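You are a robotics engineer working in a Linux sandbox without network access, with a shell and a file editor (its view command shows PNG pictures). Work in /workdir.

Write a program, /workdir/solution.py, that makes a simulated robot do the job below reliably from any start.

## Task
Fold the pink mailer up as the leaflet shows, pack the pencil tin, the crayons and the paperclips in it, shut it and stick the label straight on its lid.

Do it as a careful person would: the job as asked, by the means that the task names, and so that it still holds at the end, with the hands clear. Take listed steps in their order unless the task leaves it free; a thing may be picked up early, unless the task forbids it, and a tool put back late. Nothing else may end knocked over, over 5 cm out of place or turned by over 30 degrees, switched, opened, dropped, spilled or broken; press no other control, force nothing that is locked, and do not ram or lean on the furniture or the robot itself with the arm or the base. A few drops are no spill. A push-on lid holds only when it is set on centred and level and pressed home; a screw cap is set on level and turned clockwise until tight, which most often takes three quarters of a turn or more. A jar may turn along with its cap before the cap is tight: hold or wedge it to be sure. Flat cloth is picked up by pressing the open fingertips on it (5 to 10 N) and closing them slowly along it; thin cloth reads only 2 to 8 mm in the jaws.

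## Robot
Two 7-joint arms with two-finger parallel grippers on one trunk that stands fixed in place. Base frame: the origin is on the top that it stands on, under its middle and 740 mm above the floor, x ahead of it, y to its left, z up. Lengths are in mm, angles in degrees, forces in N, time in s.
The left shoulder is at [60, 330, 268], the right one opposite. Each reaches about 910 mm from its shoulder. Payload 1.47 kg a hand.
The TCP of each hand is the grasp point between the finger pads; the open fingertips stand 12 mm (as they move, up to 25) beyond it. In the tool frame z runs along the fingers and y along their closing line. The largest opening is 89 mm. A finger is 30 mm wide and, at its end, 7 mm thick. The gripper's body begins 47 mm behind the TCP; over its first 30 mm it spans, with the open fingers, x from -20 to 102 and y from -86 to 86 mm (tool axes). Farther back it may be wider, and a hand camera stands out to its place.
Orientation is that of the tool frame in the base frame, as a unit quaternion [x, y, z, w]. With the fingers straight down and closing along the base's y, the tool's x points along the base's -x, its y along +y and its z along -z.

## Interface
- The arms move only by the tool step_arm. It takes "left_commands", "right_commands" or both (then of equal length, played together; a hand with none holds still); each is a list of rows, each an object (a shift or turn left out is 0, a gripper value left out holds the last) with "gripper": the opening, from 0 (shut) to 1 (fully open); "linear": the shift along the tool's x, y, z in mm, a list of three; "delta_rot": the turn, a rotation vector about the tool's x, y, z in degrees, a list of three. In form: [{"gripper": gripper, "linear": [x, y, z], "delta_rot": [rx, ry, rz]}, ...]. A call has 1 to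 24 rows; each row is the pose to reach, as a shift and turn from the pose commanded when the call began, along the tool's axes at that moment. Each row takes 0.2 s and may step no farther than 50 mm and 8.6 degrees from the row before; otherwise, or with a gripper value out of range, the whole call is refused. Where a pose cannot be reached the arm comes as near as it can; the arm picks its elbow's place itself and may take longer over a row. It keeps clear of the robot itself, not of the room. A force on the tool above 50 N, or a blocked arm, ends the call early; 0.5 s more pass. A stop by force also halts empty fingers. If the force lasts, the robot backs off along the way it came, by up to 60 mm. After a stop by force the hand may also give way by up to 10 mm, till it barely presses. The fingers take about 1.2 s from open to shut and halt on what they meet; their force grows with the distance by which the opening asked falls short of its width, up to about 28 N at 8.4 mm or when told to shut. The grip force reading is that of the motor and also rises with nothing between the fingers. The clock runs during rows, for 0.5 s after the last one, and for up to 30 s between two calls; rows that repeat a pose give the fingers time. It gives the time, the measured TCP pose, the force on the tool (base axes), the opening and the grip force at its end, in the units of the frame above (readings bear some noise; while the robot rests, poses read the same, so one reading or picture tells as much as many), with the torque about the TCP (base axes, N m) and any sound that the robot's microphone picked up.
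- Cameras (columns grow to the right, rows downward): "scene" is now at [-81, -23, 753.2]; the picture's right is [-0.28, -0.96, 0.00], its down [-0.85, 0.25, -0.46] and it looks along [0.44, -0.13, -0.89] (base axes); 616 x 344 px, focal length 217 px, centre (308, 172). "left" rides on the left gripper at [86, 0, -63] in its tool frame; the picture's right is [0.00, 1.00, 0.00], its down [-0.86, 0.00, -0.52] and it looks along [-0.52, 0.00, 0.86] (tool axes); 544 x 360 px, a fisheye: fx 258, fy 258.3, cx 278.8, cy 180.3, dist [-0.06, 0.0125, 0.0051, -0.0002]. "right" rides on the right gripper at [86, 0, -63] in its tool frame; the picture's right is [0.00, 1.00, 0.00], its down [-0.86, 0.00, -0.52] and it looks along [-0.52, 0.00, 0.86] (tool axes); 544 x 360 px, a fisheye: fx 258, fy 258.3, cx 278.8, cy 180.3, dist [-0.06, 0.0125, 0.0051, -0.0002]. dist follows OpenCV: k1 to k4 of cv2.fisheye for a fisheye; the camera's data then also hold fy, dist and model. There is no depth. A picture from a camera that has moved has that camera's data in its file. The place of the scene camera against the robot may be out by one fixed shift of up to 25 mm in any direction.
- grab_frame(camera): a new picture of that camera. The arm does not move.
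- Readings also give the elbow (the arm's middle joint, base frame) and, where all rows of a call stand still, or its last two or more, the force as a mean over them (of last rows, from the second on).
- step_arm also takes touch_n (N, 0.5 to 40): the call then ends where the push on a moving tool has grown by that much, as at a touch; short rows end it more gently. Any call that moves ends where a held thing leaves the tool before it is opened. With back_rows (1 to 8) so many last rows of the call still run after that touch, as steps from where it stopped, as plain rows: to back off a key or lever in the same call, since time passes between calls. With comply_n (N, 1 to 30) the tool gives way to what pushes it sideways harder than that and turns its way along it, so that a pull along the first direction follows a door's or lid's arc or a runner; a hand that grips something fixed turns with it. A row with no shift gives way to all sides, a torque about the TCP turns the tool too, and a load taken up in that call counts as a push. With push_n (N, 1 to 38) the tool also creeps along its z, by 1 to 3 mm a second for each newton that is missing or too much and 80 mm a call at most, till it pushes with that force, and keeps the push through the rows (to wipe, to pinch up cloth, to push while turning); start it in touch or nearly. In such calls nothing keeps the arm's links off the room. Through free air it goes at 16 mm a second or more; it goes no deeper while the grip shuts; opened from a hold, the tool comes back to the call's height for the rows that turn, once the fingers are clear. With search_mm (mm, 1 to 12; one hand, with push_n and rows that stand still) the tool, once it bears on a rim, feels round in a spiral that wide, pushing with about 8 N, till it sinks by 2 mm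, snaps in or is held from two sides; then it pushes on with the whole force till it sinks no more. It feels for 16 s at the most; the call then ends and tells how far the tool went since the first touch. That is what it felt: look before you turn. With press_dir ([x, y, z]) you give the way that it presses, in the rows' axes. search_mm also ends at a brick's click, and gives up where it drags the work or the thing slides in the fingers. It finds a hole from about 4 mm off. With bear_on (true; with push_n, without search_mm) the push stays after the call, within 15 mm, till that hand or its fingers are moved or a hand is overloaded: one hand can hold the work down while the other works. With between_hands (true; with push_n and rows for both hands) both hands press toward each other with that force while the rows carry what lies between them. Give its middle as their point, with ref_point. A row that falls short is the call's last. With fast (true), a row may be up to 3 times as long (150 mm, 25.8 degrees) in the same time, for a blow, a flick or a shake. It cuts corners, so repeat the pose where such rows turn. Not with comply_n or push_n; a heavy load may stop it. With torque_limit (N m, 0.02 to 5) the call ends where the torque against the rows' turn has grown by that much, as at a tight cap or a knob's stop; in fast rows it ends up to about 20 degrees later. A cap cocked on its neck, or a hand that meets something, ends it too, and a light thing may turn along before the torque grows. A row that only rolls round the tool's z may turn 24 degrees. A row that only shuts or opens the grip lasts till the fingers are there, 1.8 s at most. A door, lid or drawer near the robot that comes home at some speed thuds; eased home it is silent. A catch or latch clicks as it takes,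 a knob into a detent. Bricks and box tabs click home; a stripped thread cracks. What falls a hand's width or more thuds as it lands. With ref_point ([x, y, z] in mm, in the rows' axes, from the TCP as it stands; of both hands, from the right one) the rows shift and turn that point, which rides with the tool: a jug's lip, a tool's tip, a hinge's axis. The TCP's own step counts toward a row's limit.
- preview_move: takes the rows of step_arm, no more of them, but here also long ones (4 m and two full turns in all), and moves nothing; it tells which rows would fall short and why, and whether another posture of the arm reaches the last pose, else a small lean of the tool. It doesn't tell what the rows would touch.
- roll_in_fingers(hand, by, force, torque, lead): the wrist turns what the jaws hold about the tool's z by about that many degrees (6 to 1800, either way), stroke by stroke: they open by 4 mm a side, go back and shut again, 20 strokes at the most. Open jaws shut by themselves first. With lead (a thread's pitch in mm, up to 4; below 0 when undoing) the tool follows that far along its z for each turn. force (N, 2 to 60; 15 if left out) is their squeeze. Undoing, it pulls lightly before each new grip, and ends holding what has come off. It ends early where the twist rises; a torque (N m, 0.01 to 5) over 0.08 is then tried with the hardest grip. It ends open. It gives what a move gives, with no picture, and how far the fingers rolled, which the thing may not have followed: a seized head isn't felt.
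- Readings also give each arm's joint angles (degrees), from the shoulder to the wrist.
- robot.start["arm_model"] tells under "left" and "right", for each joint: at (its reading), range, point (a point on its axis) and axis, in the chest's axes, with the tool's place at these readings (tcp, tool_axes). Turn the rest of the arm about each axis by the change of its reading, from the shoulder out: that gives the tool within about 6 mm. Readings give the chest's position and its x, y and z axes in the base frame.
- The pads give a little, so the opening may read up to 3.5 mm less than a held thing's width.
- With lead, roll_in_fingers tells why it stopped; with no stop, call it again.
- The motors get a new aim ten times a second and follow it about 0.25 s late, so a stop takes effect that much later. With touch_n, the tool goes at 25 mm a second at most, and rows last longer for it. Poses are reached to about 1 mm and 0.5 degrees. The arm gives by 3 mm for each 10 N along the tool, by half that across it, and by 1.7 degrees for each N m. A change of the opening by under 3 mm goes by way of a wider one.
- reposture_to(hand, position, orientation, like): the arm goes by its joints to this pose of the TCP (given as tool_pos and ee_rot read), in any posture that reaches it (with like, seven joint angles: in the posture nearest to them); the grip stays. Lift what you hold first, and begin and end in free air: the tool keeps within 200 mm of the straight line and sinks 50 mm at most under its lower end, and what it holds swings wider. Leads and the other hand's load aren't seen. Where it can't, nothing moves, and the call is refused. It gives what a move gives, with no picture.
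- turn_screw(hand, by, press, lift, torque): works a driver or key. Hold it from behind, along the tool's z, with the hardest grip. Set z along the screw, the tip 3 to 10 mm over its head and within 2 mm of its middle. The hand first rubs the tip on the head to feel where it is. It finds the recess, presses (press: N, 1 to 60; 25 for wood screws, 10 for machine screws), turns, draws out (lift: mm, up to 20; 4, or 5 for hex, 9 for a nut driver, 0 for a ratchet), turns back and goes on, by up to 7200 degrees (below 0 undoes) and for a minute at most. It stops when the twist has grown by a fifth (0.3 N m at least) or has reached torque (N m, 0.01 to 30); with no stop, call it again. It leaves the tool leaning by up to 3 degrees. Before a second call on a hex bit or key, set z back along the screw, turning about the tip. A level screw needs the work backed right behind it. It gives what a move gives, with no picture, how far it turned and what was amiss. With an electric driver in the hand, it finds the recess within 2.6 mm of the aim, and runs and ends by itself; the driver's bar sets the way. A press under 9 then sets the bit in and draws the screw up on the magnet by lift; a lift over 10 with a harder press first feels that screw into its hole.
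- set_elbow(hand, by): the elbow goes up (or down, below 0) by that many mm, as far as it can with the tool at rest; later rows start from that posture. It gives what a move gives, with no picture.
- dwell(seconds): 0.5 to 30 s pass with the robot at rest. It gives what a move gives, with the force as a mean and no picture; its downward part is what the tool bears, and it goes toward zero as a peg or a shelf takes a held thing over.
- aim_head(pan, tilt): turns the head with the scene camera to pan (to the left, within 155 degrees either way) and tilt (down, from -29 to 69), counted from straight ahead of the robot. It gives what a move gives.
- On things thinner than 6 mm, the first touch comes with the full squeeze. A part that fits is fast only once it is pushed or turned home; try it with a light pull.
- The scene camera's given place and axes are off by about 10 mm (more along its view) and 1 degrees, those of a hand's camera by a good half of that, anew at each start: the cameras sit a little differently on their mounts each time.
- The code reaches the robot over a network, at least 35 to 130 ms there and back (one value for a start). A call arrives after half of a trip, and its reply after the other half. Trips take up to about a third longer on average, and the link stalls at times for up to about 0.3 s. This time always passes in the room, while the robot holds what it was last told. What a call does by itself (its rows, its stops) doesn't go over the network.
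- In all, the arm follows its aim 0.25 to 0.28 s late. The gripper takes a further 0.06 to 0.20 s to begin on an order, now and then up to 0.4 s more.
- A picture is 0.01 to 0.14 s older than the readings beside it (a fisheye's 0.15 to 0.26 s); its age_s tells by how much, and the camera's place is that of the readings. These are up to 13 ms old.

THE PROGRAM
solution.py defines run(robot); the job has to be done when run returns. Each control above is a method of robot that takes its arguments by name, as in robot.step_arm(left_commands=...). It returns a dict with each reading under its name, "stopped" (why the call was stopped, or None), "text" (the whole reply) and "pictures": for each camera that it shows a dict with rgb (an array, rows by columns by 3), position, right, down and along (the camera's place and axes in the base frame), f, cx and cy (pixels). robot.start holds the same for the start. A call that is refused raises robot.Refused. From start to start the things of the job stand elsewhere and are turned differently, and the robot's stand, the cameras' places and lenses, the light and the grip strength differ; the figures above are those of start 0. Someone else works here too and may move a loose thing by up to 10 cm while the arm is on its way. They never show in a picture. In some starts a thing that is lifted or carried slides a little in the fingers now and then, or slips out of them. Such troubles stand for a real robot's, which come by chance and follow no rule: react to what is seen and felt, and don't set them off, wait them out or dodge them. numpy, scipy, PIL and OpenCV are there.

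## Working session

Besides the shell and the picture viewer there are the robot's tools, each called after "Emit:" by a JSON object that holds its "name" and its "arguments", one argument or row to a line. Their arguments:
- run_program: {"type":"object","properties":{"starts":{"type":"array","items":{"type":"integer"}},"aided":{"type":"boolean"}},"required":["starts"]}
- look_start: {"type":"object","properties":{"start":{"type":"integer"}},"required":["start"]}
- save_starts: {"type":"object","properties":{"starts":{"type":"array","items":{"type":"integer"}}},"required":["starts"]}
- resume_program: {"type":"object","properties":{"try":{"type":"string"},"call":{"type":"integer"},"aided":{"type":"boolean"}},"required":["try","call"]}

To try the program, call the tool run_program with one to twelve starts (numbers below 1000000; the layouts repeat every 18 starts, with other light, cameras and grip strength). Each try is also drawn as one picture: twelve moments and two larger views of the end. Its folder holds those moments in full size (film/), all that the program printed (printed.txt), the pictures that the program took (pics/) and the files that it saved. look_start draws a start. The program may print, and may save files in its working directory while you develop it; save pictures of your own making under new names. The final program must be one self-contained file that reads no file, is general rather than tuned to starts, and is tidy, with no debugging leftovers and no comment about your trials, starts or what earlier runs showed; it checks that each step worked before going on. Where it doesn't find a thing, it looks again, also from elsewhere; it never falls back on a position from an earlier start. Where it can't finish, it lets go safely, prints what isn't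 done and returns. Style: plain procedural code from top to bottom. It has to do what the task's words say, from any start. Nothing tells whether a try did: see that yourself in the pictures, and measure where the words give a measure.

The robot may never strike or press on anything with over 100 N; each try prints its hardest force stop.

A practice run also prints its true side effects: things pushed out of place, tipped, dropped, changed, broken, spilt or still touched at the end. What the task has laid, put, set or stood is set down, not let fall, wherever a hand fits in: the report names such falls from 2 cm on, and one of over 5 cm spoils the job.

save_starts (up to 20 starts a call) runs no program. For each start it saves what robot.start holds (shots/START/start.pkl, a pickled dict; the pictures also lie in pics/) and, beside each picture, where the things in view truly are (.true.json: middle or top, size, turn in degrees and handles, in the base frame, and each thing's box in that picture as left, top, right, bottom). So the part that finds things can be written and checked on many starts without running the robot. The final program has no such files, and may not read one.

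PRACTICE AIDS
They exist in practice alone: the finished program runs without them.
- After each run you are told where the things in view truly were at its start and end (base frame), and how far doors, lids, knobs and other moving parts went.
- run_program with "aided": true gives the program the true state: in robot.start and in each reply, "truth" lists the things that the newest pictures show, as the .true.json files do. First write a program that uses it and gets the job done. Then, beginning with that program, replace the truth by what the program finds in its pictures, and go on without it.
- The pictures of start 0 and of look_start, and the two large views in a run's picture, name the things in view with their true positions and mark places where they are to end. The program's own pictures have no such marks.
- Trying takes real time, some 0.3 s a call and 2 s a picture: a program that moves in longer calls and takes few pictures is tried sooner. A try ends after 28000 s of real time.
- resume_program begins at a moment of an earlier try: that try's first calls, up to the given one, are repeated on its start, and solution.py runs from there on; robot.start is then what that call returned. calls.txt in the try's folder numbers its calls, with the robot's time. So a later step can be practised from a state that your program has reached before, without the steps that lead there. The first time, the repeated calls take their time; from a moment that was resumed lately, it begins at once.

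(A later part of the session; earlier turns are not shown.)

```bash
cd /workdir && cat dev/see.py
```

```text
# ---------------------------------------------------------------- shapes

def slab(u0, u1, v0, v1, z=0.0):
    return np.array([(u0, v0, z), (u1, v0, z), (u1, v1, z), (u0, v1, z)], float)


def cuboid(length, breadth, height, v=0.0):
    foot, top = (slab(-length / 2, length / 2, v - breadth / 2, v + breadth / 2, z) for z in (0, height))
    return [top] + [np.array([foot[i - 1], foot[i], top[i], top[i - 1]]) for i in range(4)]


GOODS = {'crayons': ('yellow', (95, 48, 17)), 'paperclips': ('blue', (75, 48, 16)), 'pencil tin': ('green', (125, 50, 16))}
FEEDER = {'white': [slab(-50, 50, -50, 50, 75)], 'dark': cuboid(119, 108, 73.5, 37)}


def mailer_panels(folds):
    """Each panel's pose and its outline in the flat blank, for given angles of the creases."""
    def across(v, name):
        return turn_about((0, v, 1.5), np.sign(v) * folds.get(name, 0) * U)

    def along(u, name):
        return turn_about((side * u, 0, 1.5), -side * folds.get((name, side), 0) * V)

    front, back = across(-64, 'front'), across(64, 'back')
    lid = back @ across(139, 'lid')
    ear = np.array([(104.5, 68), (165, 68), (165, 122), (140, 137), (104.5, 137)])
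    wing = [(97, 142), (120, 148), (141, 166), (156, 184), (163.5, 202), (163.5, 236), (97, 259)]
    tuck = np.array([(-93, 264), (93, 264), (93, 320), (82, 333.5), (-82, 333.5), (-93, 320)])
    panels = [(pose(), slab(-108, 108, -64, 64)), (front, slab(-104.5, 104.5, -139, -64)),
              (back, slab(-104.5, 104.5, 64, 139)), (lid, slab(-97, 97, 139, 264)),
              (lid @ across(264, 'tuck'), tuck)]
    for side in (1, -1):
        outer = along(108, 'outer')
        ridge = outer @ along(183, 'ridge')
        panels += [(frame, np.array(outline)[:, :2] * (side, 1)) for frame, outline in (
            (front @ along(104.5, 'front ear'), ear * (1, -1)), (back @ along(104.5, 'back ear'), ear),
            (lid @ along(97, 'wing'), wing), (outer, slab(108, 183, -66, 66)), (ridge, slab(183, 190, -64, 64)),
            (ridge @ along(190, 'inner'), slab(190, 265.5, -60, 60)))]
    return [(frame, np.insert(outline[:, :2], 2, 1.5, axis=1)) for frame, outline in panels]


def mailer_faces(folds):
    return [carry(frame, outline) for frame, outline in mailer_panels(folds)]


def mailer_blocks():
    return [(st.mailer @ frame @ pose((outline.max(0) + outline.min(0)) / 2), np.ptp(outline, axis=0) / 2, 2)
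            for frame, outline in mailer_panels(st.folds) if carry(frame, outline)[:, 2].max() > 10]


# ---------------------------------------------------------------- seeing

def robot_balls():
    """Balls that fill the whole robot as it stands, as rows of middle and radius."""
    balls = [(-25, 0, z, 28) for z in range(60, 700, 25)] + [(-10, 0, 50, 62)]
    for hand in HANDS:
        middles, radii = limb_balls(hand, posture(hand)[None])
        balls += list(np.column_stack([middles[0], radii + 3]))
        balls += [(*st.model[hand]['point'][0][:2], z, 62) for z in range(30, 300, 60)]
    return np.array(balls)


def take_picture(camera):
    """A new picture, as how much each pixel looks like each of the job's colours, with the camera's data."""
    shot = st.robot.grab_frame(camera=camera)['pictures'][camera]
    rgb = cv2.GaussianBlur(shot['rgb'].astype(np.float32), (0, 0), 0.6)
    plain = (np.ptp(rgb, axis=2) < 0.22 * rgb.max(2)) & (rgb.min(2) > 0.45 * np.percentile(rgb, 90))
    if camera not in st.casts:
        unclipped = rgb[plain & (rgb.max(2) < 0.93 * np.percentile(rgb, 99))]
        st.casts[camera] = np.median(unclipped / unclipped[:, 1:2], axis=0)
    rgb /= st.casts[camera] * (np.median(rgb[plain, 1]) if plain.mean() > 0.03 else np.percentile(rgb, 90))
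    red, blue = (np.log((rgb[..., i] + 0.05) / (rgb[..., 1] + 0.05)) for i in (0, 2))
    rosy = red[(red > 0.06) & (blue > 0) & (rgb.max(2) > 0.4)]
    looks = {'pink': np.minimum(red / np.clip(np.median(np.append(rosy, 0.3)), 0.1, 0.3), (blue + 0.2) / 0.26),
             'green': np.minimum(-red, -blue) / 0.3,
             'yellow': np.minimum.reduce([-blue / 0.9, (-blue - 2 * red - 0.1) / 0.3, (red + 0.15) / 0.15]),
             'blue': np.minimum(-red / 0.25, blue / 0.35),
             'dark': np.minimum((0.78 - rgb.max(2)) / 0.35, 1.7 - (red - blue) / 0.2),
             'white': np.minimum((rgb.min(2) - 0.35) / 0.55, 2 - np.hypot(red, blue) / 0.11)}
    return SimpleNamespace(
        camera=camera, looks={colour: np.clip(look, 0, 1) for colour, look in looks.items()}, rgb=rgb,
        frame=pose(shot['position'], tool_axes(shot['along'], np.array(shot['right']))),
        focal=np.array([shot['f'], shot.get('fy', shot['f'])]), centre=np.array([shot['cx'], shot['cy']]),
        bend=shot.get('dist'), robot=robot_balls())


def project(view, points, mount=None):
    """Pixels of points in the base frame; the mount corrects the camera's given pose."""
    mount = st.mounts[view.camera] if mount is None else mount
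    local = carry(np.linalg.inv(view.frame @ pose(mount[:3], spin(mount[3:]))), points)
    if view.bend is None:
        return local[..., :2] / np.maximum(local[..., 2:], 1) * view.focal + view.centre
    radius = np.linalg.norm(local[..., :2], axis=-1, keepdims=True) + 1e-9
    angle = np.arctan2(radius, local[..., 2:])
    angle = angle * np.polyval([*view.bend[::-1], 1], np.minimum(angle, 1.5) ** 2)
    return local[..., :2] / radius * angle * view.focal + view.centre


def sample(view, colour, pixels):
    """How much the picture looks like a colour at these pixels; not a number outside the picture."""
    values = map_coordinates(view.looks[colour], np.moveaxis(pixels, -1, 0)[::-1], order=1, cval=np.nan)
    if view.bend is not None:
        values[np.linalg.norm((pixels - view.centre) / view.focal, axis=-1) > 1.04] = np.nan
    return values


def hidden(view, points):
    """Which points the robot's own parts hide from a camera."""
    eye = view.frame[:3, 3]
    far = np.linalg.norm(points - eye, axis=-1)
    result = np.zeros(far.shape, bool)
    for *middle, radius in view.robot:
        tangent = np.sum((middle - eye) ** 2) - radius ** 2
        if tangent > 300:
            depth = (points - eye) @ (middle - eye) / far
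            result |= (depth > np.sqrt(tangent)) & (depth < far)
    return result


def silhouette(view, faces):
    cover = np.zeros(view.looks['pink'].shape, np.uint8)
    for face in faces:
        rim = np.linspace(face, np.roll(face, -1, axis=0), 10, endpoint=False, axis=1).reshape(-1, 3)
        cv2.fillPoly(cover, [np.int32(np.clip(project(view, rim), -3000, 3000) * 16)], 1, shift=4)
    return cover


def outline_marks(view, faces):
    """Marks on the silhouette of some faces: weights on all the corners, pixels, and outward steps in the picture.

    A step is one pixel, or about a millimetre where the camera is close.
    """
    corners = np.vstack(faces)
    weights = np.split(np.eye(len(corners)), np.cumsum([len(face) for face in faces])[:-1])
    marks, ways = [], []
    for face in weights:
        for a, b in zip(face, np.roll(face, -1, axis=0)):
            count = int(np.linalg.norm((b - a) @ corners) / 5)
            marks += list(np.linspace(a, b, count + 2)[1:-1])
            ways += [unit((b - a) @ corners)] * count
    points = marks @ corners
    pixels = project(view, points)
    steps = (project(view, points + ways) - pixels)[:, ::-1] * (1, -1)
    size = np.maximum(1, 300 / np.linalg.norm(points - view.frame[:3, 3], axis=1))
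    steps *= (size / (np.linalg.norm(steps, axis=1) + 1e-9))[:, None]
    cover = np.float32(silhouette(view, faces))
    outward = sum(-np.sign(far) * map_coordinates(cover, (pixels + far * steps).T[::-1], order=0, mode='nearest')
                  for far in (-4, -2, 2, 4)) / 2
    keep = (abs(outward) == 1) & (size < 4) & ~hidden(view, points)
    return np.array(marks)[keep], pixels[keep], steps[keep] * outward[keep, None]


def find_edges(view, colour, faces, reach):
    """Where the colour really ends, within some steps of each mark on the silhouette."""
    marks, pixels, steps = outline_marks(view, faces)
    counts = np.arange(-reach - 3, reach + 3.1, 0.5)
    profiles = sample(view, colour, pixels[:, None] + counts[:, None] * steps[:, None])
    seen = ~np.isnan(profiles).any(1)
    windows = np.lib.stride_tricks.sliding_window_view(np.nan_to_num(profiles), 13, axis=1)
    drops = windows[..., :6].mean(2) - windows[..., 7:].mean(2)
    best = np.argmax(drops - 0.2 * abs(counts[6:-6]) / reach, axis=1)
    window = windows[np.arange(len(best)), best]
    inside, outside = window[:, :3].max(1), window[:, -3:].min(1)
    found = seen & (inside - outside > 0.45)
    share = np.clip((window[found] - outside[found, None]) / (inside - outside)[found, None], 0, 1)
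    offsets = counts[best[found] + 6] + (share.sum(1) - 6.5) / 2
    return SimpleNamespace(view=view, colour=colour, marks=marks[found], seen=seen.sum(),
                           pixels=pixels[found] + offsets[:, None] * steps[found],
                           normals=steps[found] / np.sum(steps[found] ** 2, axis=1, keepdims=True))


def fit_outline(views, model, guess, spread, reaches=(14, 8, 4, 3), calibrate=False):
    """Adjust a model's numbers till its faces, listed by colour, match the pictures, and the cameras' mounts if asked.

    Gives the numbers and the share of the silhouette in view that was found where the model has it.
    """
    count = len(guess)
    cameras = sorted({view.camera for view in views}) if calibrate else []
    numbers = np.concatenate([guess] + [st.mounts[camera] for camera in cameras])
    prior = np.concatenate([guess, np.zeros(6 * len(cameras))])
    spread = np.concatenate([spread] + [np.repeat((15, 1) if camera == 'scene' else (5, 0.5), 3) for camera in cameras])

    def misses(numbers):
        mounts = dict(st.mounts, **dict(zip(cameras, numbers[count:].reshape(-1, 6))))
        corners = {colour: np.vstack(faces) for colour, faces in model(numbers[:count]).items()}
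        return np.concatenate([
            np.sum((project(edge.view, edge.marks @ corners[edge.colour], mounts[edge.view.camera]) - edge.pixels)
                   * edge.normals, axis=1) for edge in edges])

    def costs(numbers):
        miss = misses(numbers) / softness
        return np.concatenate([np.sign(miss) * np.sqrt(np.log1p(miss ** 2)) * softness, 2 * (numbers - prior) / spread])

    for reach in reaches:
        edges = [find_edges(view, *part, reach) for part in model(numbers[:count]).items() for view in views]
        softness = reach / 4
        numbers = least_squares(costs, numbers, x_scale=spread, max_nfev=12).x
        st.mounts.update(zip(cameras, numbers[count:].reshape(-1, 6)))
    return numbers[:count], np.sum(abs(misses(numbers)) < 1.5) / max(sum(edge.seen for edge in edges), 20)


def top_view(views, colour, height, cell):
    """A map of a colour on a level plane round the robot, how many pictures show each cell, and the cells' places."""
    places = np.insert(np.moveaxis(np.mgrid[-250:750:cell, -900:900:cell], 0, -1) * 1.0, 2, height, axis=-1)
    layers = np.array([np.where(hidden(view, places), np.nan, sample(view, colour, project(view, places))) for view in views])
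    shown = np.sum(~np.isnan(layers), axis=0)
    return np.float32(np.nansum(layers, axis=0) / np.maximum(shown, 1)), shown, places


def search(views, parts, height, cell, count):
    """The few poses on a level plane where a pattern of (colour, faces, weight) fits best, as x, y and yaw."""
    maps = {}
    for colour in {part[0] for part in parts}:
        look, shown, places = top_view(views, colour, height, cell)
        maps[colour] = np.where(shown, look, np.float32(0.35))
    half = int(max(np.linalg.norm(np.vstack(faces)[:, :2], axis=1).max() for _, faces, _ in parts) / cell) + 2
    yaws = range(0, 360, 4)
    scores = np.repeat(-np.float32([table_room(places) < 0]), len(yaws), axis=0)
    for score, yaw in zip(scores, yaws):
        for colour, faces, weight in parts:
            pattern = np.zeros((2 * half + 1, 2 * half + 1), np.float32)
            for face in faces:
                cv2.fillPoly(pattern, [np.int32((carry(flat_pose(0, 0, yaw), face)[:, 1::-1] / cell + half) * 16)], 1, shift=4)
            score += cv2.filter2D(maps[colour], -1, pattern * weight / pattern.sum(), borderType=cv2.BORDER_CONSTANT)
    guesses = []
    for _ in range(count):
        turn, row, column = np.unravel_index(np.argmax(scores), scores.shape)
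        guesses.append(np.array([*places[row, column, :2], yaws[turn]]))
        scores[:, np.linalg.norm(places - places[row, column], axis=-1) < 80] = -np.inf
    return guesses


def lying(shape):
    """The model of a rigid thing on the table, whose numbers are its x, y and yaw."""
    return lambda numbers: {colour: [carry(flat_pose(*numbers), face) for face in faces] for colour, faces in shape.items()}


def find_table(views):
    """The edges of the white top that the robot stands on, as rows of outward normal and offset."""
    look, _, places = top_view(views, 'white', 0, 4)
    patches, _ = label_patches(cv2.morphologyEx(np.uint8(look > 0.5), cv2.MORPH_OPEN, np.ones((11, 11), np.uint8)))
    near = np.unique(patches[np.linalg.norm(places, axis=-1) < 350])
    return ConvexHull(places[np.isin(patches, near[near > 0]), :2]).equations


def table_room(points):
    """How far points lie inside the table's edges."""
    return -(np.asarray(points)[..., :2] @ st.table[:, :2].T + st.table[:, 2]).max(-1)
```

```bash
cd /workdir && sed -n 1,480p dev/job.py
```

```text
# ---------------------------------------------------------------- finding things

def look(*cameras):
    wait(0.5)
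    return [take_picture(camera) for camera in cameras]


def survey(swing=6):
    for hand in sorted(HANDS, key=lambda hand: -abs(tool_pose(hand)[1, 3])):
        park(hand, swing)
    return look('scene', *HANDS)


def spot(name, views, calibrate=False):
    """Look for the flat mailer, the label on its feeder or one of the goods in some pictures; tell whether it is there."""
    turns, reaches = (0,), (8, 5, 3)
    if name == 'mailer':
        shape, reaches = {'pink': mailer_faces({})}, (16, 10, 6, 4, 3)
        guesses = search(views, [('pink', shape['pink'], 1)], 2, 8, 1)
    elif name == 'label':
        shape, turns = FEEDER, (0, 90, 180, 270)
        rim = [slab(-59, 59, 52, 91), slab(-59, -52, -25, 52), slab(52, 59, -25, 52)]
        guesses = search(views, [('white', shape['white'], 0.4), ('dark', rim, 0.6)], 75, 5, 6)
    else:
        colour, size = GOODS[name]
        shape = {colour: cuboid(*size)}
        guesses = search(views, [(colour, shape[colour][:1], 1)], size[2], 5, 3)
    for guess in guesses:
        fits = [fit_outline(views, lying(shape), guess + (0, 0, turn), (40, 40, 20), reaches, calibrate) for turn in turns]
        numbers, share = max(fits, key=lambda fit: fit[1])
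        if share > 0.45:
            break
    else:
        return False
    if name == 'mailer':
        st.mailer = flat_pose(*numbers)
    else:
        corners = np.vstack(sum(shape.values(), []))
        st.places[name] = flat_pose(*numbers)
        st.blocks[name] = st.places[name] @ pose((corners.max(0) + corners.min(0)) / 2), np.ptp(corners, axis=0) / 2, 0
    return True


def find(name, views, calibrate=False):
    """Find a thing in these pictures, or else in new ones from other places."""
    swings = [55, -25, 6]
    while not spot(name, views, calibrate):
        if not swings:
            raise Failed(f'the {name} could not be found')
        views = survey(swings.pop(0))


def look_over_table():
    """Find the table and all things. The flat mailer, seen from all round, shows how the cameras really sit."""
    note(st.robot.aim_head(pan=0, tilt=65))
    views = survey()
    st.table = find_table(views)
    find('mailer', views, calibrate=True)
    middle = np.array([300, 0.6 * st.mailer[1, 3], 270])
    for hand in HANDS:
        outward = (middle - st.model[hand]['point'][0]) * (1, 1, 0)
        for turn in (-115, 0, 115):
            travel(hand, [(pose(middle, tool_axes(-UP, spin(UP * turn) @ outward)), 0)])
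            views += look(hand)
        park(hand)
    find('mailer', views, calibrate=True)
    st.table = find_table(views[:3])
    for name in (*GOODS, 'label'):
        find(name, views)


def see_mailer(side, *gauged):
    """Look at the half-made mailer from one end, and measure its place and its loose creases anew.

    The gauged creases are first sought over their whole range; the least of their angles is given.
    """
    hand, outward = hand_on(side), unit(side * U - 0.8 * V)
    loose = [name for name in st.folds if name not in st.locked]

    def model(numbers):
        return lying({'pink': mailer_faces({**st.folds, **dict(zip(loose, numbers[3:]))})})(numbers[:3])

    def covered(name, angle):
        faces = [carry(st.mailer, face) for face in mailer_faces({**folds, name: angle})]
        overlap = sum(np.sum(silhouette(view, faces) * (view.looks['pink'] - 0.35)) for view in views[:2])
        return overlap - 3 * abs(angle - st.folds[name])

    for lean, height, reach in ((20, 240, 12), (5, 310, 30)):
        travel(hand, on_mailer(tips_at((side * 175, -85, height), leaning(outward, lean, outward))))
        views, folds = look(hand, 'scene', OTHER[hand]), dict(st.folds)
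        for name in gauged:
            folds[name] = max(range(-28, 125, 4), key=lambda angle: covered(name, angle))
        guess = [*st.mailer[:2, 3], heading(st.mailer[:, 0])] + [folds[name] for name in loose]
        numbers, share = fit_outline(views, model, guess, [20, 20, 8] + [4] * len(loose), (reach, 8, 5, 3))
        if share > 0.55 - reach / 200:
            st.mailer = flat_pose(*numbers[:3])
            st.folds.update(zip(loose, numbers[3:]))
            return min([st.folds[name] for name in gauged], default=None)
    raise Failed('the mailer does not look as it should')


# ---------------------------------------------------------------- hand poses on the mailer

FRONT, BACK = np.array([0, -64, 1.5]), np.array([0, 64, 1.5])


def on_mailer(*path):
    return [(st.mailer @ target, opening) for target, opening in path]


def offset(waypoint, by):
    return pose(st.mailer[:3, :3] @ by) @ waypoint[0], waypoint[1]


def above(waypoint, height):
    return offset(waypoint, height * UP)


def leaning(toward, angle, camera):
    """Axes of a hand that points down, with its wrist leaning toward one side."""
    return spin(np.cross(UP, unit(toward)) * angle) @ tool_axes(-UP, camera)


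def hand_on(side):
    """The hand that works at the mailer's +u end (side 1) or its -u end (side -1)."""
    return 'left' if side * st.mailer[1, 0] > 0 else 'right'


def tip_height(hand):
    half = width(hand) / 2 + 7
    corners = [(x, y, tip_reach(min(width(hand), OPEN))) for x in (-15, 15) for y in (-half, half)]
    return carry(tool_pose(hand), corners)[:, 2].min()


def pushing(point, normal, axes):
    """The shut hand with its fingertips against a point of a panel that faces along normal."""
    x, y, z = normal @ axes
    clearance = 15 * abs(x) + max(half * abs(y) + back * z for half, back in ((7, 0), (13, 15), (13, 27)))
    return on_mailer(tips_at(point + normal * clearance, axes))[0]


def front_flap(side):
    return SimpleNamespace(frame=flat_pose(side * 30, -64, 0), length=75, camera=side)


def side_flap(side, v):
    return SimpleNamespace(frame=flat_pose(side * 183, v, side * 90), length=82 + 3 * (abs(v) > 8), camera=-side)


def on_edge(flap, angle, lean, opening=OPEN, depth=0.0, bite=0.0):
    """The open hand with the inside of one finger behind the free edge of a flap that stands at an angle.

    The finger reaches past the edge by depth and aims into it by bite.
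    """
    axes = leaning(-V, lean, flap.camera * U)
    point = carry(turn_about(1.5 * UP, -U * angle), (0, bite - flap.length, 0.7))
    return st.mailer @ flap.frame @ tips_at(point + depth * axes[:, 2], axes, opening, -V)[0], opening


def on_front_wall(u, lean=0.0, floor=0.0, wall=90.0):
    """The shut hand on the front wall, leaning toward the nearer end, for angles of the floor and the wall to the table."""
    end = np.sign(u) * U
    motion = pose(128 * np.array([0, 1 - cos(floor), sin(floor)])) @ turn_about(FRONT, U * (90 - wall))
    return st.mailer @ motion @ tips_at((u, -64, 46), leaning(end, lean, end), 3)[0], 0


def behind_lid(side, angle):
    """The open hand with one finger under the lid's wing, for an angle of the back wall."""
    over = np.interp(angle, (80, 105), (0, 1))
    axes = (spin(-U * np.interp(angle, (60, 90), (5, 0)))
            @ leaning(side * U, np.interp(angle, (25, 80), (5, 28)), side * U + 0.36 * over * V))
    depth = np.interp(angle, (25, 85), (35, 25))
    point = carry(turn_about(BACK, U * angle), (side * (126 - 22 * over), 251 - depth * over, 0.7))
    return on_mailer(tips_at(point + depth * (1 - over) * axes[:, 2], axes, OPEN, V))[0]


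def on_back(side, angle, radius):
    """The shut hand behind the back wall or the lid, so far from the back wall's crease."""
    along, normal = np.array([0, cos(angle), sin(angle)]), np.array([0, sin(angle), -cos(angle)])
    point = BACK + side * np.interp(radius, (66, 246), (25, 65)) * U + radius * along + 1.5 * normal
    return pushing(point, normal, leaning(V, np.interp(angle, (60, 125), (0, 8)), side * U))


def behind_ear(side, end, angle):
    """The shut hand outside an ear of the back wall (end 1) or the front wall (end -1)."""
    along, normal = np.array([(side * cos(angle), -end * sin(angle), 0), (side * sin(angle), end * cos(angle), 0)])
    turn, lean, height, radius = 0, 25, 34, 48
    if end > 0:
        turn, lean, height, radius = (np.interp(angle, (15, 75), ends) for ends in ((0, 48), (48, 35), (24, 28), (51, 48)))
    point = [side * 104.5, end * 72, height] + radius * along + 1.5 * normal
    return pushing(point, normal, spin(-side * turn * UP) @ leaning(side * U, lean, -V))


def under_side(side, radius, angle, lean=25, opening=60):
    """The open hand with its outer finger under a side flap, so far from the outer wall's crease."""
    point = np.array([side * (108 + radius * cos(angle)), 0, 1.5 + radius * sin(angle)])
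    return on_mailer(tips_at(point, leaning(side * U, lean, -V), opening, side * U))[0]


def astride_side(side, u, z, lean, opening):
    """The hand astride a side wall, with its outer fingertip at u and z."""
    axes = spin(U * min(lean, 6)) @ leaning(side * U, lean, -V)
    return on_mailer(tips_at((side * u, -12, z), axes, opening, side * U))[0]


def lid_frames(lid, tuck):
    """Frames on the lid's crease and on the tuck flap's: z runs along the panel, and y out of its outer face."""
    first = pose((0, 64, 76.5), spin(U * lid))
    return first, first @ pose(125 * UP, spin(U * tuck))


def on_tuck_flap(side, lid, tuck, opening, back=0):
    axes = leaning(side * U, 55, side * U)
    return st.mailer @ lid_frames(lid, tuck)[1] @ tips_at((side * 62, 0, 42) - back * axes[:, 2], axes, 3)[0], opening


def behind_wing(side, angle):
    along, normal = np.array([(side * cos(angle), -sin(angle), 0), (side * sin(angle), cos(angle), 0)])
    axes = spin(-side * np.interp(angle, (10, 150), (18, 58)) * UP) @ leaning(side * U, 72, -side * U)
    return pushing([side * 97, 64 - 10 * cos(angle), 146] + 48 * along + 1.5 * normal, normal, axes)


def over_lid(side, lid, radius, lean, opening):
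    """The hand astride the tuck flap's crease, with its rear fingertip on the lid."""
    point = carry(lid_frames(lid, 0)[0], (side * 20, 1.5, radius))
    return on_mailer(tips_at(point, leaning(-V, lean, side * U), opening, V))[0]


def tucking(side, lid, tuck, lean):
    """The same, with its front fingertip on the tuck flap."""
    first, second = lid_frames(lid, tuck)
    _, depth, radius = carry(np.linalg.inv(first) @ second, (0, 1.5, 45))
    opening = (1.5 - depth) / cos(lid - lean)
    return over_lid(side, lid, radius - opening * sin(lid - lean), lean, opening)


# ---------------------------------------------------------------- holding the mailer

def hold_down(hand, point, axes, newtons):
    down = pushing(np.array(point), UP, axes)
    travel(hand, [above(down, 130), down])
    move(hand, [above(down, 3)])
    bear_down(hand, newtons)


def hold_flap(side):
    """Press on a side flap that still lies flat, at a spot that has the table under it."""
    for v in (-8, 10, 28, 46):
        if table_room(carry(st.mailer, (side * 176, v, 0))) > 15:
            return hold_down(hand_on(side), (side * 176, v, 3), leaning(side * U, 28, -V), 30)
    raise Failed('the mailer hangs too far over the edge of the table')


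def let_up(hand, height=130):
    shift(hand, 25 * UP, step=12)
    settle(hand)
    shift(hand, (height - 25) * UP)


def step_aside(side):
    let_up(hand_on(side), 50)
    shift(hand_on(side), st.mailer[:3, :3] @ (side * 90, 0, 90))


def holds_card(hand):
    return 1.5 < width(hand) < 5.5


def take_front_wall(side, lean=4):
    """Pinch the front wall, which holds the mailer still for the other hand."""
    hand = hand_on(side)
    for _ in range(3):
        closing = [(offset(on_front_wall(side * 45, lean), -opening / 7 * V)[0], opening) for opening in (70, 55, 40, 25, 10, 0)]
        travel(hand, [above(closing[0], 100), closing[0]])
        if not move(hand, closing, rest=5) and holds_card(hand):
            st.folds['front'] = 89
            return
        leave_front_wall(side)
        see_mailer(side)
    raise Failed('the front wall could not be held')


def leave_front_wall(side):
    grip(hand_on(side), 40)
    let_up(hand_on(side), 110)


def overbend(hand, path, seconds):
    """Push a panel along a path and hold it there while its crease takes a set; give its force, in the mailer's axes."""
    move(hand, path)
    wait(seconds)
    return force(hand) @ st.mailer[:3, :3]


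# ---------------------------------------------------------------- the workplace

def table_edge():
    """How far ahead of the robot the table ends."""
    return 300 + table_room((300, 0))


def moved_to(place, path):
    return [(place @ np.linalg.inv(st.mailer) @ target, opening) for target, opening in path]


def creasing(side):
    return [on_front_wall(side * 30, 0, floor, wall) for floor, wall in ((0, 90), (72, 90), (0, 112))]


def choose_workplace(side):
    """A place where the mailer's front faces away from the robot, its lid has room to rise and both hands can work.

    Neither the mailer on its way there nor the hands at their work may meet other things.
    """
    work = [(side, creasing(side)), (-side, [behind_lid(-side, angle) for angle in (24, 80, 138)]),
            (-side, [on_back(-side, 56, 246), on_back(-side, 156, 66)])]
    for end in (1, -1):
        work += [(end, [offset(behind_ear(end, 1, -35), (end * 45, 15, 10)), behind_ear(end, 1, 60), behind_ear(end, -1, 0)]),
                 (end, [on_edge(side_flap(end, -34 * (end != side)), 0, 4, bite=-14), astride_side(end, 275, 60, 45, 64)])]
    balls = [hand_balls([target], opening) for _, path in work for target, opening in moved_to(pose(), path)]
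    middles, radii = np.concatenate([ball[0] for ball in balls], 1), np.concatenate([ball[1] for ball in balls])
    rim = np.vstack([np.linspace(face, np.roll(face, 1, axis=0), 7).reshape(-1, 3) for face in mailer_faces({'front': 90})])
    lid, pinch, things = rim[rim[:, 1] > 139], np.array([side * 30, -64, 0]), list(st.blocks.values())
    posts = [(-10, 0)] + [st.model[hand]['point'][0][:2] for hand in HANDS]

    def crowding(x, y, yaw):
        goal, turn = flat_pose(x, y, yaw), wrap(yaw - heading(st.mailer[:, 0]))
        way = carry(goal, pinch) - carry(st.mailer, pinch)
        slide = np.array([carry(pose(way * part) @ st.mailer @ turn_about(pinch, UP * turn * part), rim)
                          for part in (0.2, 0.4, 0.6, 0.8, 1)])
        gaps = np.linalg.norm(carry(goal, lid)[:, None, :2] - posts, axis=2).min(0)
        lacks = [2 * (10 - room((slide, 0), things).min()), 3 * (8 - room((carry(goal, middles), radii), things)[0]),
                 3 * (60 - gaps[0]), 3 * (76 - gaps[1:].min()), 0.4 * (x + 46 - table_edge()),
                 3 * (20 - table_room(carry(goal, [(176, 46, 0), (-176, 46, 0)])).min())]
        return np.maximum(lacks, 0).sum() + 0.05 * abs(abs(y) - 175) + 0.3 * abs(yaw - 90) + 0.05 * abs(x - 380)

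    farthest, best = min(table_edge() - 30, 396), (np.inf, None)
    places = [(farthest - back, np.sign(st.mailer[1, 3]) * y, yaw)
              for back in (0, 16, 36) for y in range(70, 261, 15) for yaw in range(75, 106, 5)]
    for cost, place in sorted((crowding(*place), place) for place in places)[:40]:
        for end, path in work:
            if cost < best[0]:
                cost += max(22 - rate_postures(hand_on(end), moved_to(flat_pose(*place), path))[1][0], 0)
        best = min(best, (cost, place), key=lambda option: option[0])
    return flat_pose(*best[1])


# ---------------------------------------------------------------- folding

def feel_edge(hand, flap, newtons):
    """Skim the table with one fingertip till it pushes on a flap's edge; give the bite and the height aimed at."""
    lift = 3.0
    for bite, height in ((-11, 2), (-8, 1), (-5, 0)):
        move(hand, [above(on_edge(flap, 0, 4, bite=bite), lift)], rest=1)
        lift += height - tip_height(hand)
    for bite in np.linspace(-4, -2, 6):
        move(hand, [above(on_edge(flap, 0, 4, bite=bite), lift)], rest=3)
        if force(hand)[2] > 1.8 or tip_height(hand) < -2:
            break
        lift -= 0.9
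    push = 0
    while push < newtons - 1.5 and bite < 22 and force(hand)[2] < 15:
        bite += np.clip((newtons - push) / 1.3, 1, 5)
        move(hand, [above(on_edge(flap, 0, 4, bite=bite), lift)], step=2, rest=3)
        push = -force(hand) @ (st.mailer @ flap.frame)[:3, 1] - 0.4 * max(force(hand)[2], 0)
    return bite, lift + max(force(hand)[2], 0) / 3


def reach_flap(hand, flap, afterwards):
    travel(hand, [above(on_edge(flap, 0, 4, bite=-14), 110), on_edge(flap, 0, 4), on_edge(flap, 20, 25), *afterwards])


def prise(hand, flap, newtons):
    """Lift a flat flap by one fingertip that pushes on its edge, till its crease takes a set; tell whether it came."""
    move(hand, [above(on_edge(flap, 0, 4, bite=-14), height) for height in (50, 6)])
    bite, lift = feel_edge(hand, flap, newtons)
    arc = [above(on_edge(flap, angle, 4, bite=bite + newtons * angle / 250), lift) for angle in np.linspace(0, 47, 9)]
    move(hand, arc, rest=8)
    came = -force(hand) @ (st.mailer @ flap.frame)[:3, 1] > 1.3
    move(hand, [on_edge(flap, angle, 4, bite=bite) for angle in (40, 33, 26)] + [on_edge(flap, 23, 4, bite=-14)])
    return came


def raise_front_wall(side):
    """One hand holds the floor; the other lifts the front wall, and ends pinching it upright.

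    Gives the workplace, for which the arm's posture has been chosen too.
    """
    hand, flap = hand_on(side), front_flap(side)
    for attempt in range(5):
        before, workplace = st.mailer, choose_workplace(side)
        hold_down(OTHER[hand], (side * 15, 48, 3), leaning(-side * U, 28, -side * U), 30)
        reach_flap(hand, flap, [on_front_wall(side * 30), *moved_to(workplace, creasing(side))])
        if spot('mailer', look(hand, 'scene')) and np.linalg.norm((st.mailer - before)[:3, 3]) < 12 \
                and prise(hand, flap, 12 + attempt):
            path = [on_edge(flap, 22, 15, 70, 0, -14), on_edge(flap, 20, 25, 60, 19, -14), on_edge(flap, 20, 25, 60, 19)]
            path += [on_edge(flap, angle, min(25, 90 - angle), min(60, 115 - angle), 18 + angle / 8) for angle in range(30, 91, 10)]
            move(hand, path + [on_front_wall(side * 30)], rest=5)
            if holds_card(hand):
                st.folds['front'] = 89
                step_aside(-side)
                return workplace
            grip(hand, 60)
        let_up(hand)
        let_up(OTHER[hand])
        find('mailer', survey())
    raise Failed('the front wall could not be lifted')


def move_to_workplace(side, workplace):
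    """Slide the mailer by its front wall."""
    st.mailer = workplace
    if move(hand_on(side), [on_front_wall(side * 30)], step=12, rest=2) or not holds_card(hand_on(side)):
        raise Failed('the mailer could not be moved into the clear')


def break_long_creases(side):
    """Lift the floor by the front wall while the back wall is held flat; then bend the front wall well past upright."""
    hand, helper = hand_on(side), hand_on(-side)
    hold_down(helper, (side * 15, 100, 3), leaning(-side * U, 28, -side * U), 22)
    overbend(hand, [on_front_wall(side * 30, floor=angle) for angle in np.linspace(7, 72, 10)], 3)
    move(hand, [on_front_wall(side * 30, floor=angle) for angle in (60, 50, 40, 34)])
    step_aside(-side)
    move(hand, [on_front_wall(side * 30, floor=angle) for angle in (25, 15, 7, 0)], rest=2)
    path = [on_front_wall(side * 30, wall=angle) for angle in np.linspace(90, 139, 8)]
    overbend(hand, path, 4)
    move(hand, path[::-1] + [on_front_wall(side * 30, wall=82)], rest=2)
    if not holds_card(hand):
        raise Failed('the front wall slipped from the fingers')
    st.folds.update(front=80, back=28, lid=0)
    hold_down(helper, (-side * 70, 20, 3), leaning(-side * U, 20, -side * U), 10)
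    leave_front_wall(side)
    hold_flap(side)
    let_up(helper)
    see_mailer(-side, 'back')


def raise_back_wall(side):
    """Swing the back wall up by a finger under the lid's wing."""
    hand = hand_on(side)
    for _ in range(3):
        path = [behind_lid(side, angle) for angle in np.linspace(np.clip(st.folds['back'] - 3, 14, 40), 138, 14)]
        clear = offset(path[0], 16 * V)
        travel(hand, [above(clear, 90), clear, *path[::3]])
        move(hand, [clear])
        move(hand, path[1:], rest=10)
        move(hand, path[:4:-1] + [offset(path[5], (side * 70, 0, 30))])
        st.folds['back'] = 68
        if see_mailer(side, 'back') > 52:
            return
    raise Failed('the back wall could not be raised')


def crease_back_wall(side):
    """Push the lid far over, then press on the back wall itself, so that it springs back to upright."""
    hand = hand_on(side)
    for _ in range(3):
        path = [on_back(side, angle, 246) for angle in np.linspace(st.folds['back'] - 14, 135, 10)]
        path += [on_back(side, 134, 110), on_back(side, 130, 66), on_back(side, 140, 66)]
        travel(hand, [above(path[0], 100), *path[::3], on_back(side, 160, 66)])
        move(hand, path)
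        for angle in range(145, 167, 3):
            move(hand, [on_back(side, angle, 66)], rest=5)
            if np.linalg.norm(force(hand)) > 36:
                break
        wait(4)
        move(hand, path[:1:-1] + [above(path[2], 70)])
        st.folds.update({'back': 91, 'front': 72, ('back ear', 1): -24, ('back ear', -1): -24})
        if see_mailer(side, 'back') > 86:
            return
    raise Failed('the back wall does not stay up')


def fold_ears(side):
    hand = hand_on(side)
    for _ in range(3):
        back, front = ([behind_ear(side, end, angle) for angle in np.linspace(first, 152, 14)] for end, first in ((1, -44), (-1, 0)))
        ways = ([offset(back[0], (side * out, 15, up)) for out, up in ((50, 110), (50, 10), (0, 0))],
```

```bash
cd /workdir && sed -n 480,925p dev/job.py
```

```text
        ways = ([offset(back[0], (side * out, 15, up)) for out, up in ((50, 110), (50, 10), (0, 0))],
                [offset(front[0], (0, -24, up)) for up in (75, 0)])
        travel(hand, ways[0] + back[::4] + front[::4])
        pushes = []
        for name, end, way, path in zip(('back ear', 'front ear'), (1, -1), ways, (back, front)):
            move(hand, way)
            pushes.append(-end * overbend(hand, path, 4)[1])
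            move(hand, path[:6:-1] + [offset(path[7], (side * 15, 0, 80))])
            st.folds.update({(name, side): 88, 'back': 78})
        if see_mailer(side, 'back') > 55 and min(pushes) > 0.2:
            return
    raise Failed('the ears could not be folded in')


def raise_side(side, v):
    """Prise a side flap off the table, get a finger under it and sweep it past upright."""
    hand, flap = hand_on(side), side_flap(side, v)
    for _ in range(5):
        reach_flap(hand, flap, [under_side(side, 113, 108)])
        if prise(hand, flap, 5.5):
            arc = [under_side(side, np.interp(angle, (3, 56), (146, 113)), angle) for angle in np.linspace(3, 108, 16)]
            move(hand, [under_side(side, 172, 9, 15, 70), under_side(side, 162, 3)])
            overbend(hand, arc, 4)
            move(hand, arc[:7:-1] + [offset(arc[8], (side * 15, 0, 70))])
            st.folds.update({('outer', side): 45, ('ridge', side): 10, ('inner', side): 10})
        else:
            let_up(hand)
            st.folds['outer', side] = 0
        if see_mailer(side, ('outer', side)) > 28:
            return
    raise Failed('a side wall could not be raised')


def right_lid(side):
    """Set the back wall all but upright: its ears then lie under the side walls' tops, and the lid's wings behind them."""
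    hand = hand_on(side)
    path = [on_back(side, angle, 246) for angle in np.linspace(min(st.folds['back'], 80) - 12, 89.5, 5)]
    travel(hand, [above(path[0], 80), *path[::4]])
    overbend(hand, path, 3)
    move(hand, [on_back(side, 85, 246), above(on_back(side, 85, 246), 60)])
    st.folds['back'] = 88


def press_tabs_home(side):
    """Squeeze a rolled side wall, then press on its top with the palm."""
    hand, clicks = hand_on(side), st.clicks
    grip(hand, 0)
    if width(hand) < 24:
        move(hand, [astride_side(side, 110, z, 0, 12) for z in (13, 13, 13, 11, 9)], rest=2)
        for newtons in (15, 28):
            if st.clicks == clicks:
                shift(hand, (0, 0, 0), rest=10, push_n=newtons)


def roll_side(side):
    """Raise a side wall with one finger while the other rolls its inner half over the ears, till its tabs click."""
    hand, clicks = hand_on(side), st.clicks
    for attempt in range(4):
        if attempt or ('outer', -side) not in st.locked:
            right_lid(side)
        way = [astride_side(side, 280, 130, 25, 64), astride_side(side, 275, 60, 45, 64)]
        path = [astride_side(side, 110, *row) for row in ((58, 45, 64), (54, 15, 62), (48, 5, 60), (36, 0, 56), (29, 0, 50),
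                                                          (23, 0, 42), (18, 0, 32), (14, 0, 24), (13, 0, 18), (13, 0, 12))]
        travel(hand, way + path[::9])
        move(hand, way)
        for stretch in range(0, len(path), 2):
            move(hand, path[stretch:stretch + 2], step=12, rest=2)
        if st.clicks == clicks:
            press_tabs_home(side)
        if st.clicks > clicks:
            move(hand, [astride_side(side, 114, z, 0, 19) for z in (10, 12, 16, 30)], rest=2)
            creases = [(name, side) for name in ('outer', 'ridge', 'inner', 'front ear', 'back ear')]
            st.folds.update(dict.fromkeys(creases, 90))
            st.locked.update(creases)
            return
        move(hand, [above(waypoint, 6) for waypoint in path[:0:-1] for _ in range(3)])
        let_up(hand)
        st.folds.update({('ridge', side): 25, ('inner', side): 62})
        see_mailer(side, ('outer', side), 'back')
    raise Failed('the tabs of a side wall did not click home')


def draw_in(side, aside):
    """Slide the mailer by the wall that a hand holds to a place between the arms, well on the table."""
    place = flat_pose(min(table_edge() - 70, 360), side * aside, 90 + side * 4)
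    move(hand_on(side), moved_to(place, [(st.aim[hand_on(side)], 0)]), step=12)
    st.mailer = place


def fold_mailer():
    side = 1 if st.mailer[1, 3] * st.mailer[1, 0] > 0 else -1
    near, far = hand_on(side), hand_on(-side)
    workplace = raise_front_wall(side)
    park(far)
    move_to_workplace(side, workplace)
    break_long_creases(side)
    raise_back_wall(-side)
    crease_back_wall(-side)
    fold_ears(-side)
    hold_flap(-side)
    let_up(near)
    fold_ears(side)
    raise_side(side, 0)
    take_front_wall(side)
    let_up(far)
    raise_side(-side, -34)
    roll_side(-side)
    grip(far, 0)
    leave_front_wall(side)
    roll_side(side)
    grip(near, 0)
    grip(far, 30)
    let_up(far)
    park(far)
    draw_in(side, 120)
    grip(near, 30)
    let_up(near)
    see_mailer(side)


# ---------------------------------------------------------------- packing

def holding(lean, roll=0.0):
    """The hand across a thing that lies along u, leaning toward its camera at the +u end."""
    height = 4 + 15 * abs(sin(lean)) + 20 * abs(sin(roll))
    return tips_at(height * UP, spin(U * roll) @ leaning(U, lean, U), 48)[0]


def slots_for(name, lean):
    """The hand's poses that lay a thing in the mailer: the two small boxes across its floor, the tin along them on top."""
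    if name == 'pencil tin':
        return [st.mailer @ flat_pose(8 * end, -10, 90 - 90 * end, 20) @ holding(min(lean, 16), 8 * end) for end in (1, -1)]
    return [st.mailer @ flat_pose(*{'crayons': (31, 5), 'paperclips': (-31, 2)}[name], -90, 3) @ holding(np.clip(lean, 12, 19))]


def obstacles(name):
    """All that the hand must keep off when it takes a thing, with the berth that the robot gives its own feet and shoulders."""
    shoulders = [st.chest + st.model[hand]['point'][0] for hand in HANDS]
    berths = [(pose(place), 0, 84) for shoulder in shoulders for place in (shoulder * (1, 1, 0.15), shoulder + 50 * V)]
    return robot_blocks() + berths + mailer_blocks() + [block for other, block in st.blocks.items() if other != name]


def approach(grasp, opening):
    """The way down to a thing. Between the robot's columns, the hand first comes in level from the front."""
    over = grasp @ pose(-110 * UP)
    ahead = max(220 - over[0, 3], 0) * (abs(over[1, 3]) < 300)
    return [(pose(part * ahead * U) @ over, opening) for part in (1, 0.5, 0)] + [(grasp, opening)]


def plan_grasp(name, caution):
    """The hand, its pose on a thing, its opening and its pose in the mailer that leave the most room.

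    A thing that can only be taken by one end is first to be drawn into the clear, and has no pose in the mailer yet.
    """
    place, others, overhang = st.places[name], obstacles(name), GOODS[name][1][0] / 2 - 10
    options = sorted((abs(lean - 12) / 3 + abs(twist) / 3 + abs(roll) + 15 * (along > 0), end + twist, lean, roll, along)
                     for end in (0, 180) for twist, along in ((0, 0), (-22, 0), (22, 0), (0, overhang))
                     for lean in (12, 2, 19, 28, 40)[:4 + (along > 0)] for roll in (0, -7, 7))
    best = -np.inf, None
    for hand in sorted(HANDS, key=lambda hand: np.linalg.norm(place[:3, 3] - st.model[hand]['point'][0])):
        margins = [rate_postures(hand, [above((slot, 0), 120), (slot, 0)])[1][0] for slot in slots_for(name, 12)]
        for cost, turn, lean, roll, along in options:
            grasp, opening = flat_pose(0, 0, turn) @ pose(along * U) @ holding(lean, roll), 66 if turn % 180 == 0 else 80
            path = approach(place @ grasp, opening)
            score = min(25 + 6 * (hand_room(path, others) - caution), max(margins), 35) - cost
            if score > best[0]:
                postures, ratings = rate_postures(hand, path)
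                score = min(score, ratings[0] - cost - 10 * (postures[0, 5] < 0))
            if score > best[0]:
                best = score, (hand, grasp, opening, None if along else slots_for(name, lean)[np.argmax(margins)])
    return best[1]


def way_into_clear(name):
    ways = np.array([spin(UP * angle) @ (100 * U) for angle in range(0, 360, 15)])
    stops = st.places[name][:3, 3] + ways[:, None] * [[0.3], [0.6], [1]]
    gaps = np.minimum(room((stops, np.array([30, 50, 80])), obstacles(name)), table_room(stops[:, -1]) - 70)
    return ways[np.argmax(gaps)]


def is_packed(name):
    return all(abs(carry(np.linalg.inv(st.mailer), st.places[name][:3, 3])[:2]) < (95, 55))


def holds_goods(hand):
    return 42 < width(hand) < 55 and st.opening[hand] == 0


def has_moved(before, after):
    gap = np.linalg.inv(before) @ after
    return np.linalg.norm(gap[:3, 3]) > 15 or abs(wrap(heading(gap[:, 0]), 180)) > 10


def take(name, hand, grasp, opening):
    """From above a thing, make sure that it is still there, go down and shut the fingers on it."""
    planned = st.places[name]
    if spot(name, look(hand, 'scene')) and not has_moved(planned, st.places[name]):
        grasp = st.places[name] @ flat_pose(0, 0, 180 * (planned[:, 0] @ st.places[name][:, 0] < 0)) @ grasp
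        if not move(hand, [(grasp @ pose(-30 * UP), opening)], step=25, rest=1) and not move(hand, [(grasp, opening)], touch_n=8):
            grip(hand, 0)


def pack(name):
    for attempt in range(8):
        hand, grasp, opening, slot = plan_grasp(name, 1.5 * attempt)
        way = approach(st.places[name] @ grasp, opening)
        park(OTHER[hand])
        travel(hand, way)
        move(hand, way[2:3])
        take(name, hand, grasp, opening)
        if slot is None and holds_goods(hand):
            shift(hand, way_into_clear(name), step=12, rest=1)
            way = approach(st.aim[hand], opening)
        if slot is None or not holds_goods(hand):
            grip(hand, min(max(width(hand) + 10, opening), OPEN))
        move(hand, [(target, st.opening[hand]) for target, _ in way[2::-2]], step=25)
        if holds_goods(hand):
            del st.blocks[name]
            travel(hand, [above((slot, 0), 125), (slot, 0)], load=70)
        if holds_goods(hand):
            move(hand, [above((slot, 0), 90)], rest=1)
            move(hand, [above((slot, 0), -6)], touch_n=5)
            grip(hand, 59)
            let_up(hand, 150)
        find(name, look(hand))
        if is_packed(name):
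            del st.blocks[name]
            return
    raise Failed(f'the {name} could not be packed')


def pack_goods():
    for name in GOODS:
        pack(name)


# ---------------------------------------------------------------- shutting

def crease_tuck_flap(side):
    hand = hand_on(side)
    for _ in range(3):
        fold = [on_tuck_flap(side, -angle / 14, angle, 0) for angle in np.linspace(0, 132, 14)]
        clear = on_tuck_flap(side, 0, 0, 70, 100)
        travel(hand, [clear, *fold[::4], fold[-1]])
        move(hand, [on_tuck_flap(side, 0, 0, 70)])
        grip(hand, 0)
        if holds_card(hand):
            overbend(hand, fold, 4)
            move(hand, fold[:8:-1] + [on_tuck_flap(side, 0, 76, 0)])
            grip(hand, 25)
            move(hand, [on_tuck_flap(side, 0, 76, 25, 100)])
            st.folds['tuck'] = 70
            return
        grip(hand, 70)
        move(hand, [clear])
        see_mailer(side)
    raise Failed('the tuck flap could not be folded')


def fold_wing(side):
    hand = hand_on(side)
    for _ in range(3):
        path = [behind_wing(side, angle) for angle in np.linspace(0, 170, 18)]
        way = [offset(path[0], (side * out, back, up)) for out, back, up in ((70, 10, 50), (55, 42, 20), (0, 42, 0))]
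        travel(hand, way + path[1::4])
        move(hand, way)
        overbend(hand, path, 5)
        move(hand, path[:7:-1] + [offset(path[8], (side * 50, 0, 40))])
        st.folds['wing', side] = 96
        if see_mailer(side, ('wing', side)) > 84:
            return
    raise Failed('a wing of the lid could not be folded in')


def hold_ridge(side):
    """Press on the top of a side wall with a hand that lies nearly level, out of the lid's way."""
    hand = hand_on(side)
    down, = on_mailer(tips_at((side * 102, -30, 85), leaning(side * U, 72, -V)))
    travel(hand, [offset(down, (side * 70, 0, 30)), down])
    move(hand, [above(down, 12), above(down, 3)])
    bear_down(hand, 12)


def lower_lid(side):
    """One finger brings the lid down while the other keeps the tuck flap curled in behind the front wall."""
    hand = hand_on(side)
    first = over_lid(side, 0, 108, -38, 62)
    way = [offset(first, (0, 35, up)) for up in (80, 10)] + [first]
    path = [tucking(side, *row) for row in ((3, 85, -27), (6, 98, -18), (10, 108, -10), (20, 113, -2), (30, 113, 4),
                                            (40, 113, 10), (50, 113, 15), (56, 113, 18), (62, 113, 20), (67, 110, 20))]
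    home = [over_lid(side, *row) for row in ((72, 64, 16, 80), (80, 68, 10, 84), (88, 70, 0, 84), (89, 72, -10, 80))]
    travel(hand, way + path[::3] + home[::2])
    move(hand, way)
    for waypoint in path + home[:1]:
        move(hand, [waypoint], step=15)
    shift(OTHER[hand], 12 * UP, step=6)
    shift(OTHER[hand], st.mailer[:3, :3] @ (-side * 80, 0, 30))
    move(hand, home[1:], step=6)
    let_up(hand, 60)


def shut_mailer():
    side = 1 if st.mailer[1, 3] > 0 else -1
    near, far = hand_on(side), hand_on(-side)
    park(near)
    see_mailer(-side)
    take_front_wall(side, 20)
    park(far)
    draw_in(side, 50)
    see_mailer(-side)
    crease_tuck_flap(-side)
    fold_wing(-side)
    leave_front_wall(side)
    park(near)
    take_front_wall(-side, 20)
    fold_wing(side)
    hold_ridge(side)
    leave_front_wall(-side)
    lower_lid(-side)
    st.folds.update({'front': 90, 'back': 90, 'lid': 90, 'tuck': 90, ('wing', 1): 95, ('wing', -1): 95})
    st.locked.update(set(st.folds) - {'lid'})
    down = pushing(np.array([0, -40, 76]), UP, tool_axes(-UP, -side * U))
    move(far, [above(down, 70)])
    move(far, [above(down, 5)], step=10)
    bear_down(far, 8)
    height = tip_height(far)
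    let_up(far)
    park(near)
    if see_mailer(-side, 'lid') < 78 or height > 79:
        raise Failed('the lid did not go home')


# ---------------------------------------------------------------- labelling

def on_label(frame, corner, pitch, camera, opening=0, back=0):
    """The hand at a front corner of a label that lies level at a pose. The corner bends up along the fingers."""
    axes = leaning(-V, 90 - pitch, camera * U)
    return frame @ tips_at((corner * 35, -17, 0.7) - (14 + back) * axes[:, 2], axes, opening)[0], opening


def laying(corner, camera, droop, opening=0, back=0):
    """The hand with the label's far edge on the lid, while the label still slopes down by an angle."""
    frame = st.mailer @ pose((12, 68.5 - 67 * cos(min(droop, 35)), 76 + 67 * sin(droop)))
    return on_label(frame, corner, 35, camera, opening, back)


def plan_peeling():
    """The hand, corner, pitch and side of the camera with the most room, at the feeder and over the lid."""
    top = st.places['label'] @ pose(75 * UP)
    hand = min(HANDS, key=lambda hand: np.linalg.norm(top[:3, 3] - st.model[hand]['point'][0]))
    at_lid = {camera: rate_postures(hand, [laying(0, camera, 90), laying(0, camera, 0)])[1][0] for camera in (1, -1)}

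    def score(option):
        path = [on_label(top @ pose(by), *option, 34) for by in (-45 * V, 0 * V, 100 * UP)]
        clear = hand_room(path, robot_blocks() + mailer_blocks())
        return min(rate_postures(hand, path)[1][0], clear + 10, at_lid[option[2]], 30) - abs(option[1] - 24) / 3

    return hand, *max(((corner, pitch, camera) for corner in (1, -1) for pitch in (24, 16, 32) for camera in (1, -1)), key=score)


def peel_label():
    """Pinch a corner of the label and roll it up sideways till the label comes off the feeder."""
    for _ in range(5):
        planned = st.places['label']
        hand, corner, pitch, camera = plan_peeling()
        outward = unit((planned[:3, 3] - st.model[hand]['point'][0]) + 100 * (U - planned[:3, 1]))
        travel(hand, [tips_at(planned[:3, 3] + 110 * outward + 200 * UP, leaning(outward, 25, outward))])
        find('label', look(hand))
        if has_moved(planned, st.places['label']):
            continue
        top = st.places['label'] @ pose(75 * UP)
        way = [on_label(top @ pose(by), corner, pitch, camera, 34) for by in ((0, -60, 40), -45 * V, 0 * V)]
        travel(hand, way)
        move(hand, way[1:], step=15, rest=2)
        grip(hand, 0)
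        for roll in (5, 10, 20, 30, 45):
            rolled = on_label(top @ turn_about((corner * 16.7, 0, 0), -V * roll * corner), corner, pitch, camera)
            move(hand, [rolled], rest=4)
            move(hand, [above(rolled, 3)], rest=4)
            if np.linalg.norm(force(hand)) < 1.5:
                move(hand, [above(rolled, 15)], step=4)
                move(hand, [above(rolled, 50), above(on_label(top, corner, 35, camera), 120)])
                return hand, corner, camera
        grip(hand, 10)
        move(hand, [on_label(top, corner, pitch, camera, 10, 50)], step=4)
    raise Failed('the label did not come off its feeder')


def stick_label():
    for hand in HANDS:
        park(hand)
    hand, corner, camera = peel_label()
    helper = OTHER[hand]
    aside = U if helper == hand_on(1) else -U
    path = [laying(corner, camera, droop) for droop in (90, 60, 43, 33, 23, 16, 9, 3, 0)]
    travel(hand, [above(path[0], 50), path[-1]], load=90)
    move(hand, path, step=5, rest=3)
    hold_down(helper, (12, 10, 76), leaning(aside + 0.3 * V, 40, aside), 10)
    grip(hand, 10)
    move(hand, [laying(corner, camera, 0, 10, 45)], step=2)
    shift(hand, 50 * UP)
    park(hand)
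    for u, v in ((0, 1), (1, 1), (1, 0), (-1, 0), (-1, 1), (-1, -1), (0, -1), (1, -1)):
        down = pushing(np.array([12 + 33 * u, 1.5 + 33 * v, 76]), UP, tool_axes(-UP, aside))
        let_up(helper, 28)
        move(helper, [above(down, 24), above(down, 12), above(down, 6)], step=15)
        bear_down(helper, 7)
    let_up(helper)
    see_mailer(aside[0])


# ---------------------------------------------------------------- the job

def start_up(robot):
    st.robot, st.reading, st.model = robot, robot.start, robot.start['arm_model']
    st.chest = np.array(robot.start['chest position'])
    st.aim = {hand: tool_pose(hand) for hand in HANDS}
    st.opening = {hand: width(hand) for hand in HANDS}
    st.casts, st.mounts = {}, {camera: np.zeros(6) for camera in ('scene', *HANDS)}
    st.mailer, st.folds, st.locked = pose(), {}, set()
    st.places, st.blocks, st.bearing, st.clicks = {}, {}, {}, 0


def let_go():
    """Set down what a hand still carries, and take both hands off the work."""
    for hand in HANDS:
        if holds_goods(hand):
            shift(hand, -tip_height(hand) * UP, touch_n=5)
        grip(hand, min(width(hand) + 14, OPEN))
        let_up(hand)


def run(robot):
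    start_up(robot)
    steps = [(look_over_table, 'finding the things'), (fold_mailer, 'folding the mailer'), (pack_goods, 'packing it'),
             (shut_mailer, 'shutting it'), (stick_label, 'sticking the label on')]
    for index, (step, _) in enumerate(steps):
        try:
            step()
        except (Failed, robot.Refused) as trouble:
            print(f'Stopped: {trouble}. Not done: {", ".join(words for _, words in steps[index:])}.')
            let_go()
            return
    for hand in HANDS:
        park(hand)
    print('The mailer is folded, packed, shut and labelled.')
```

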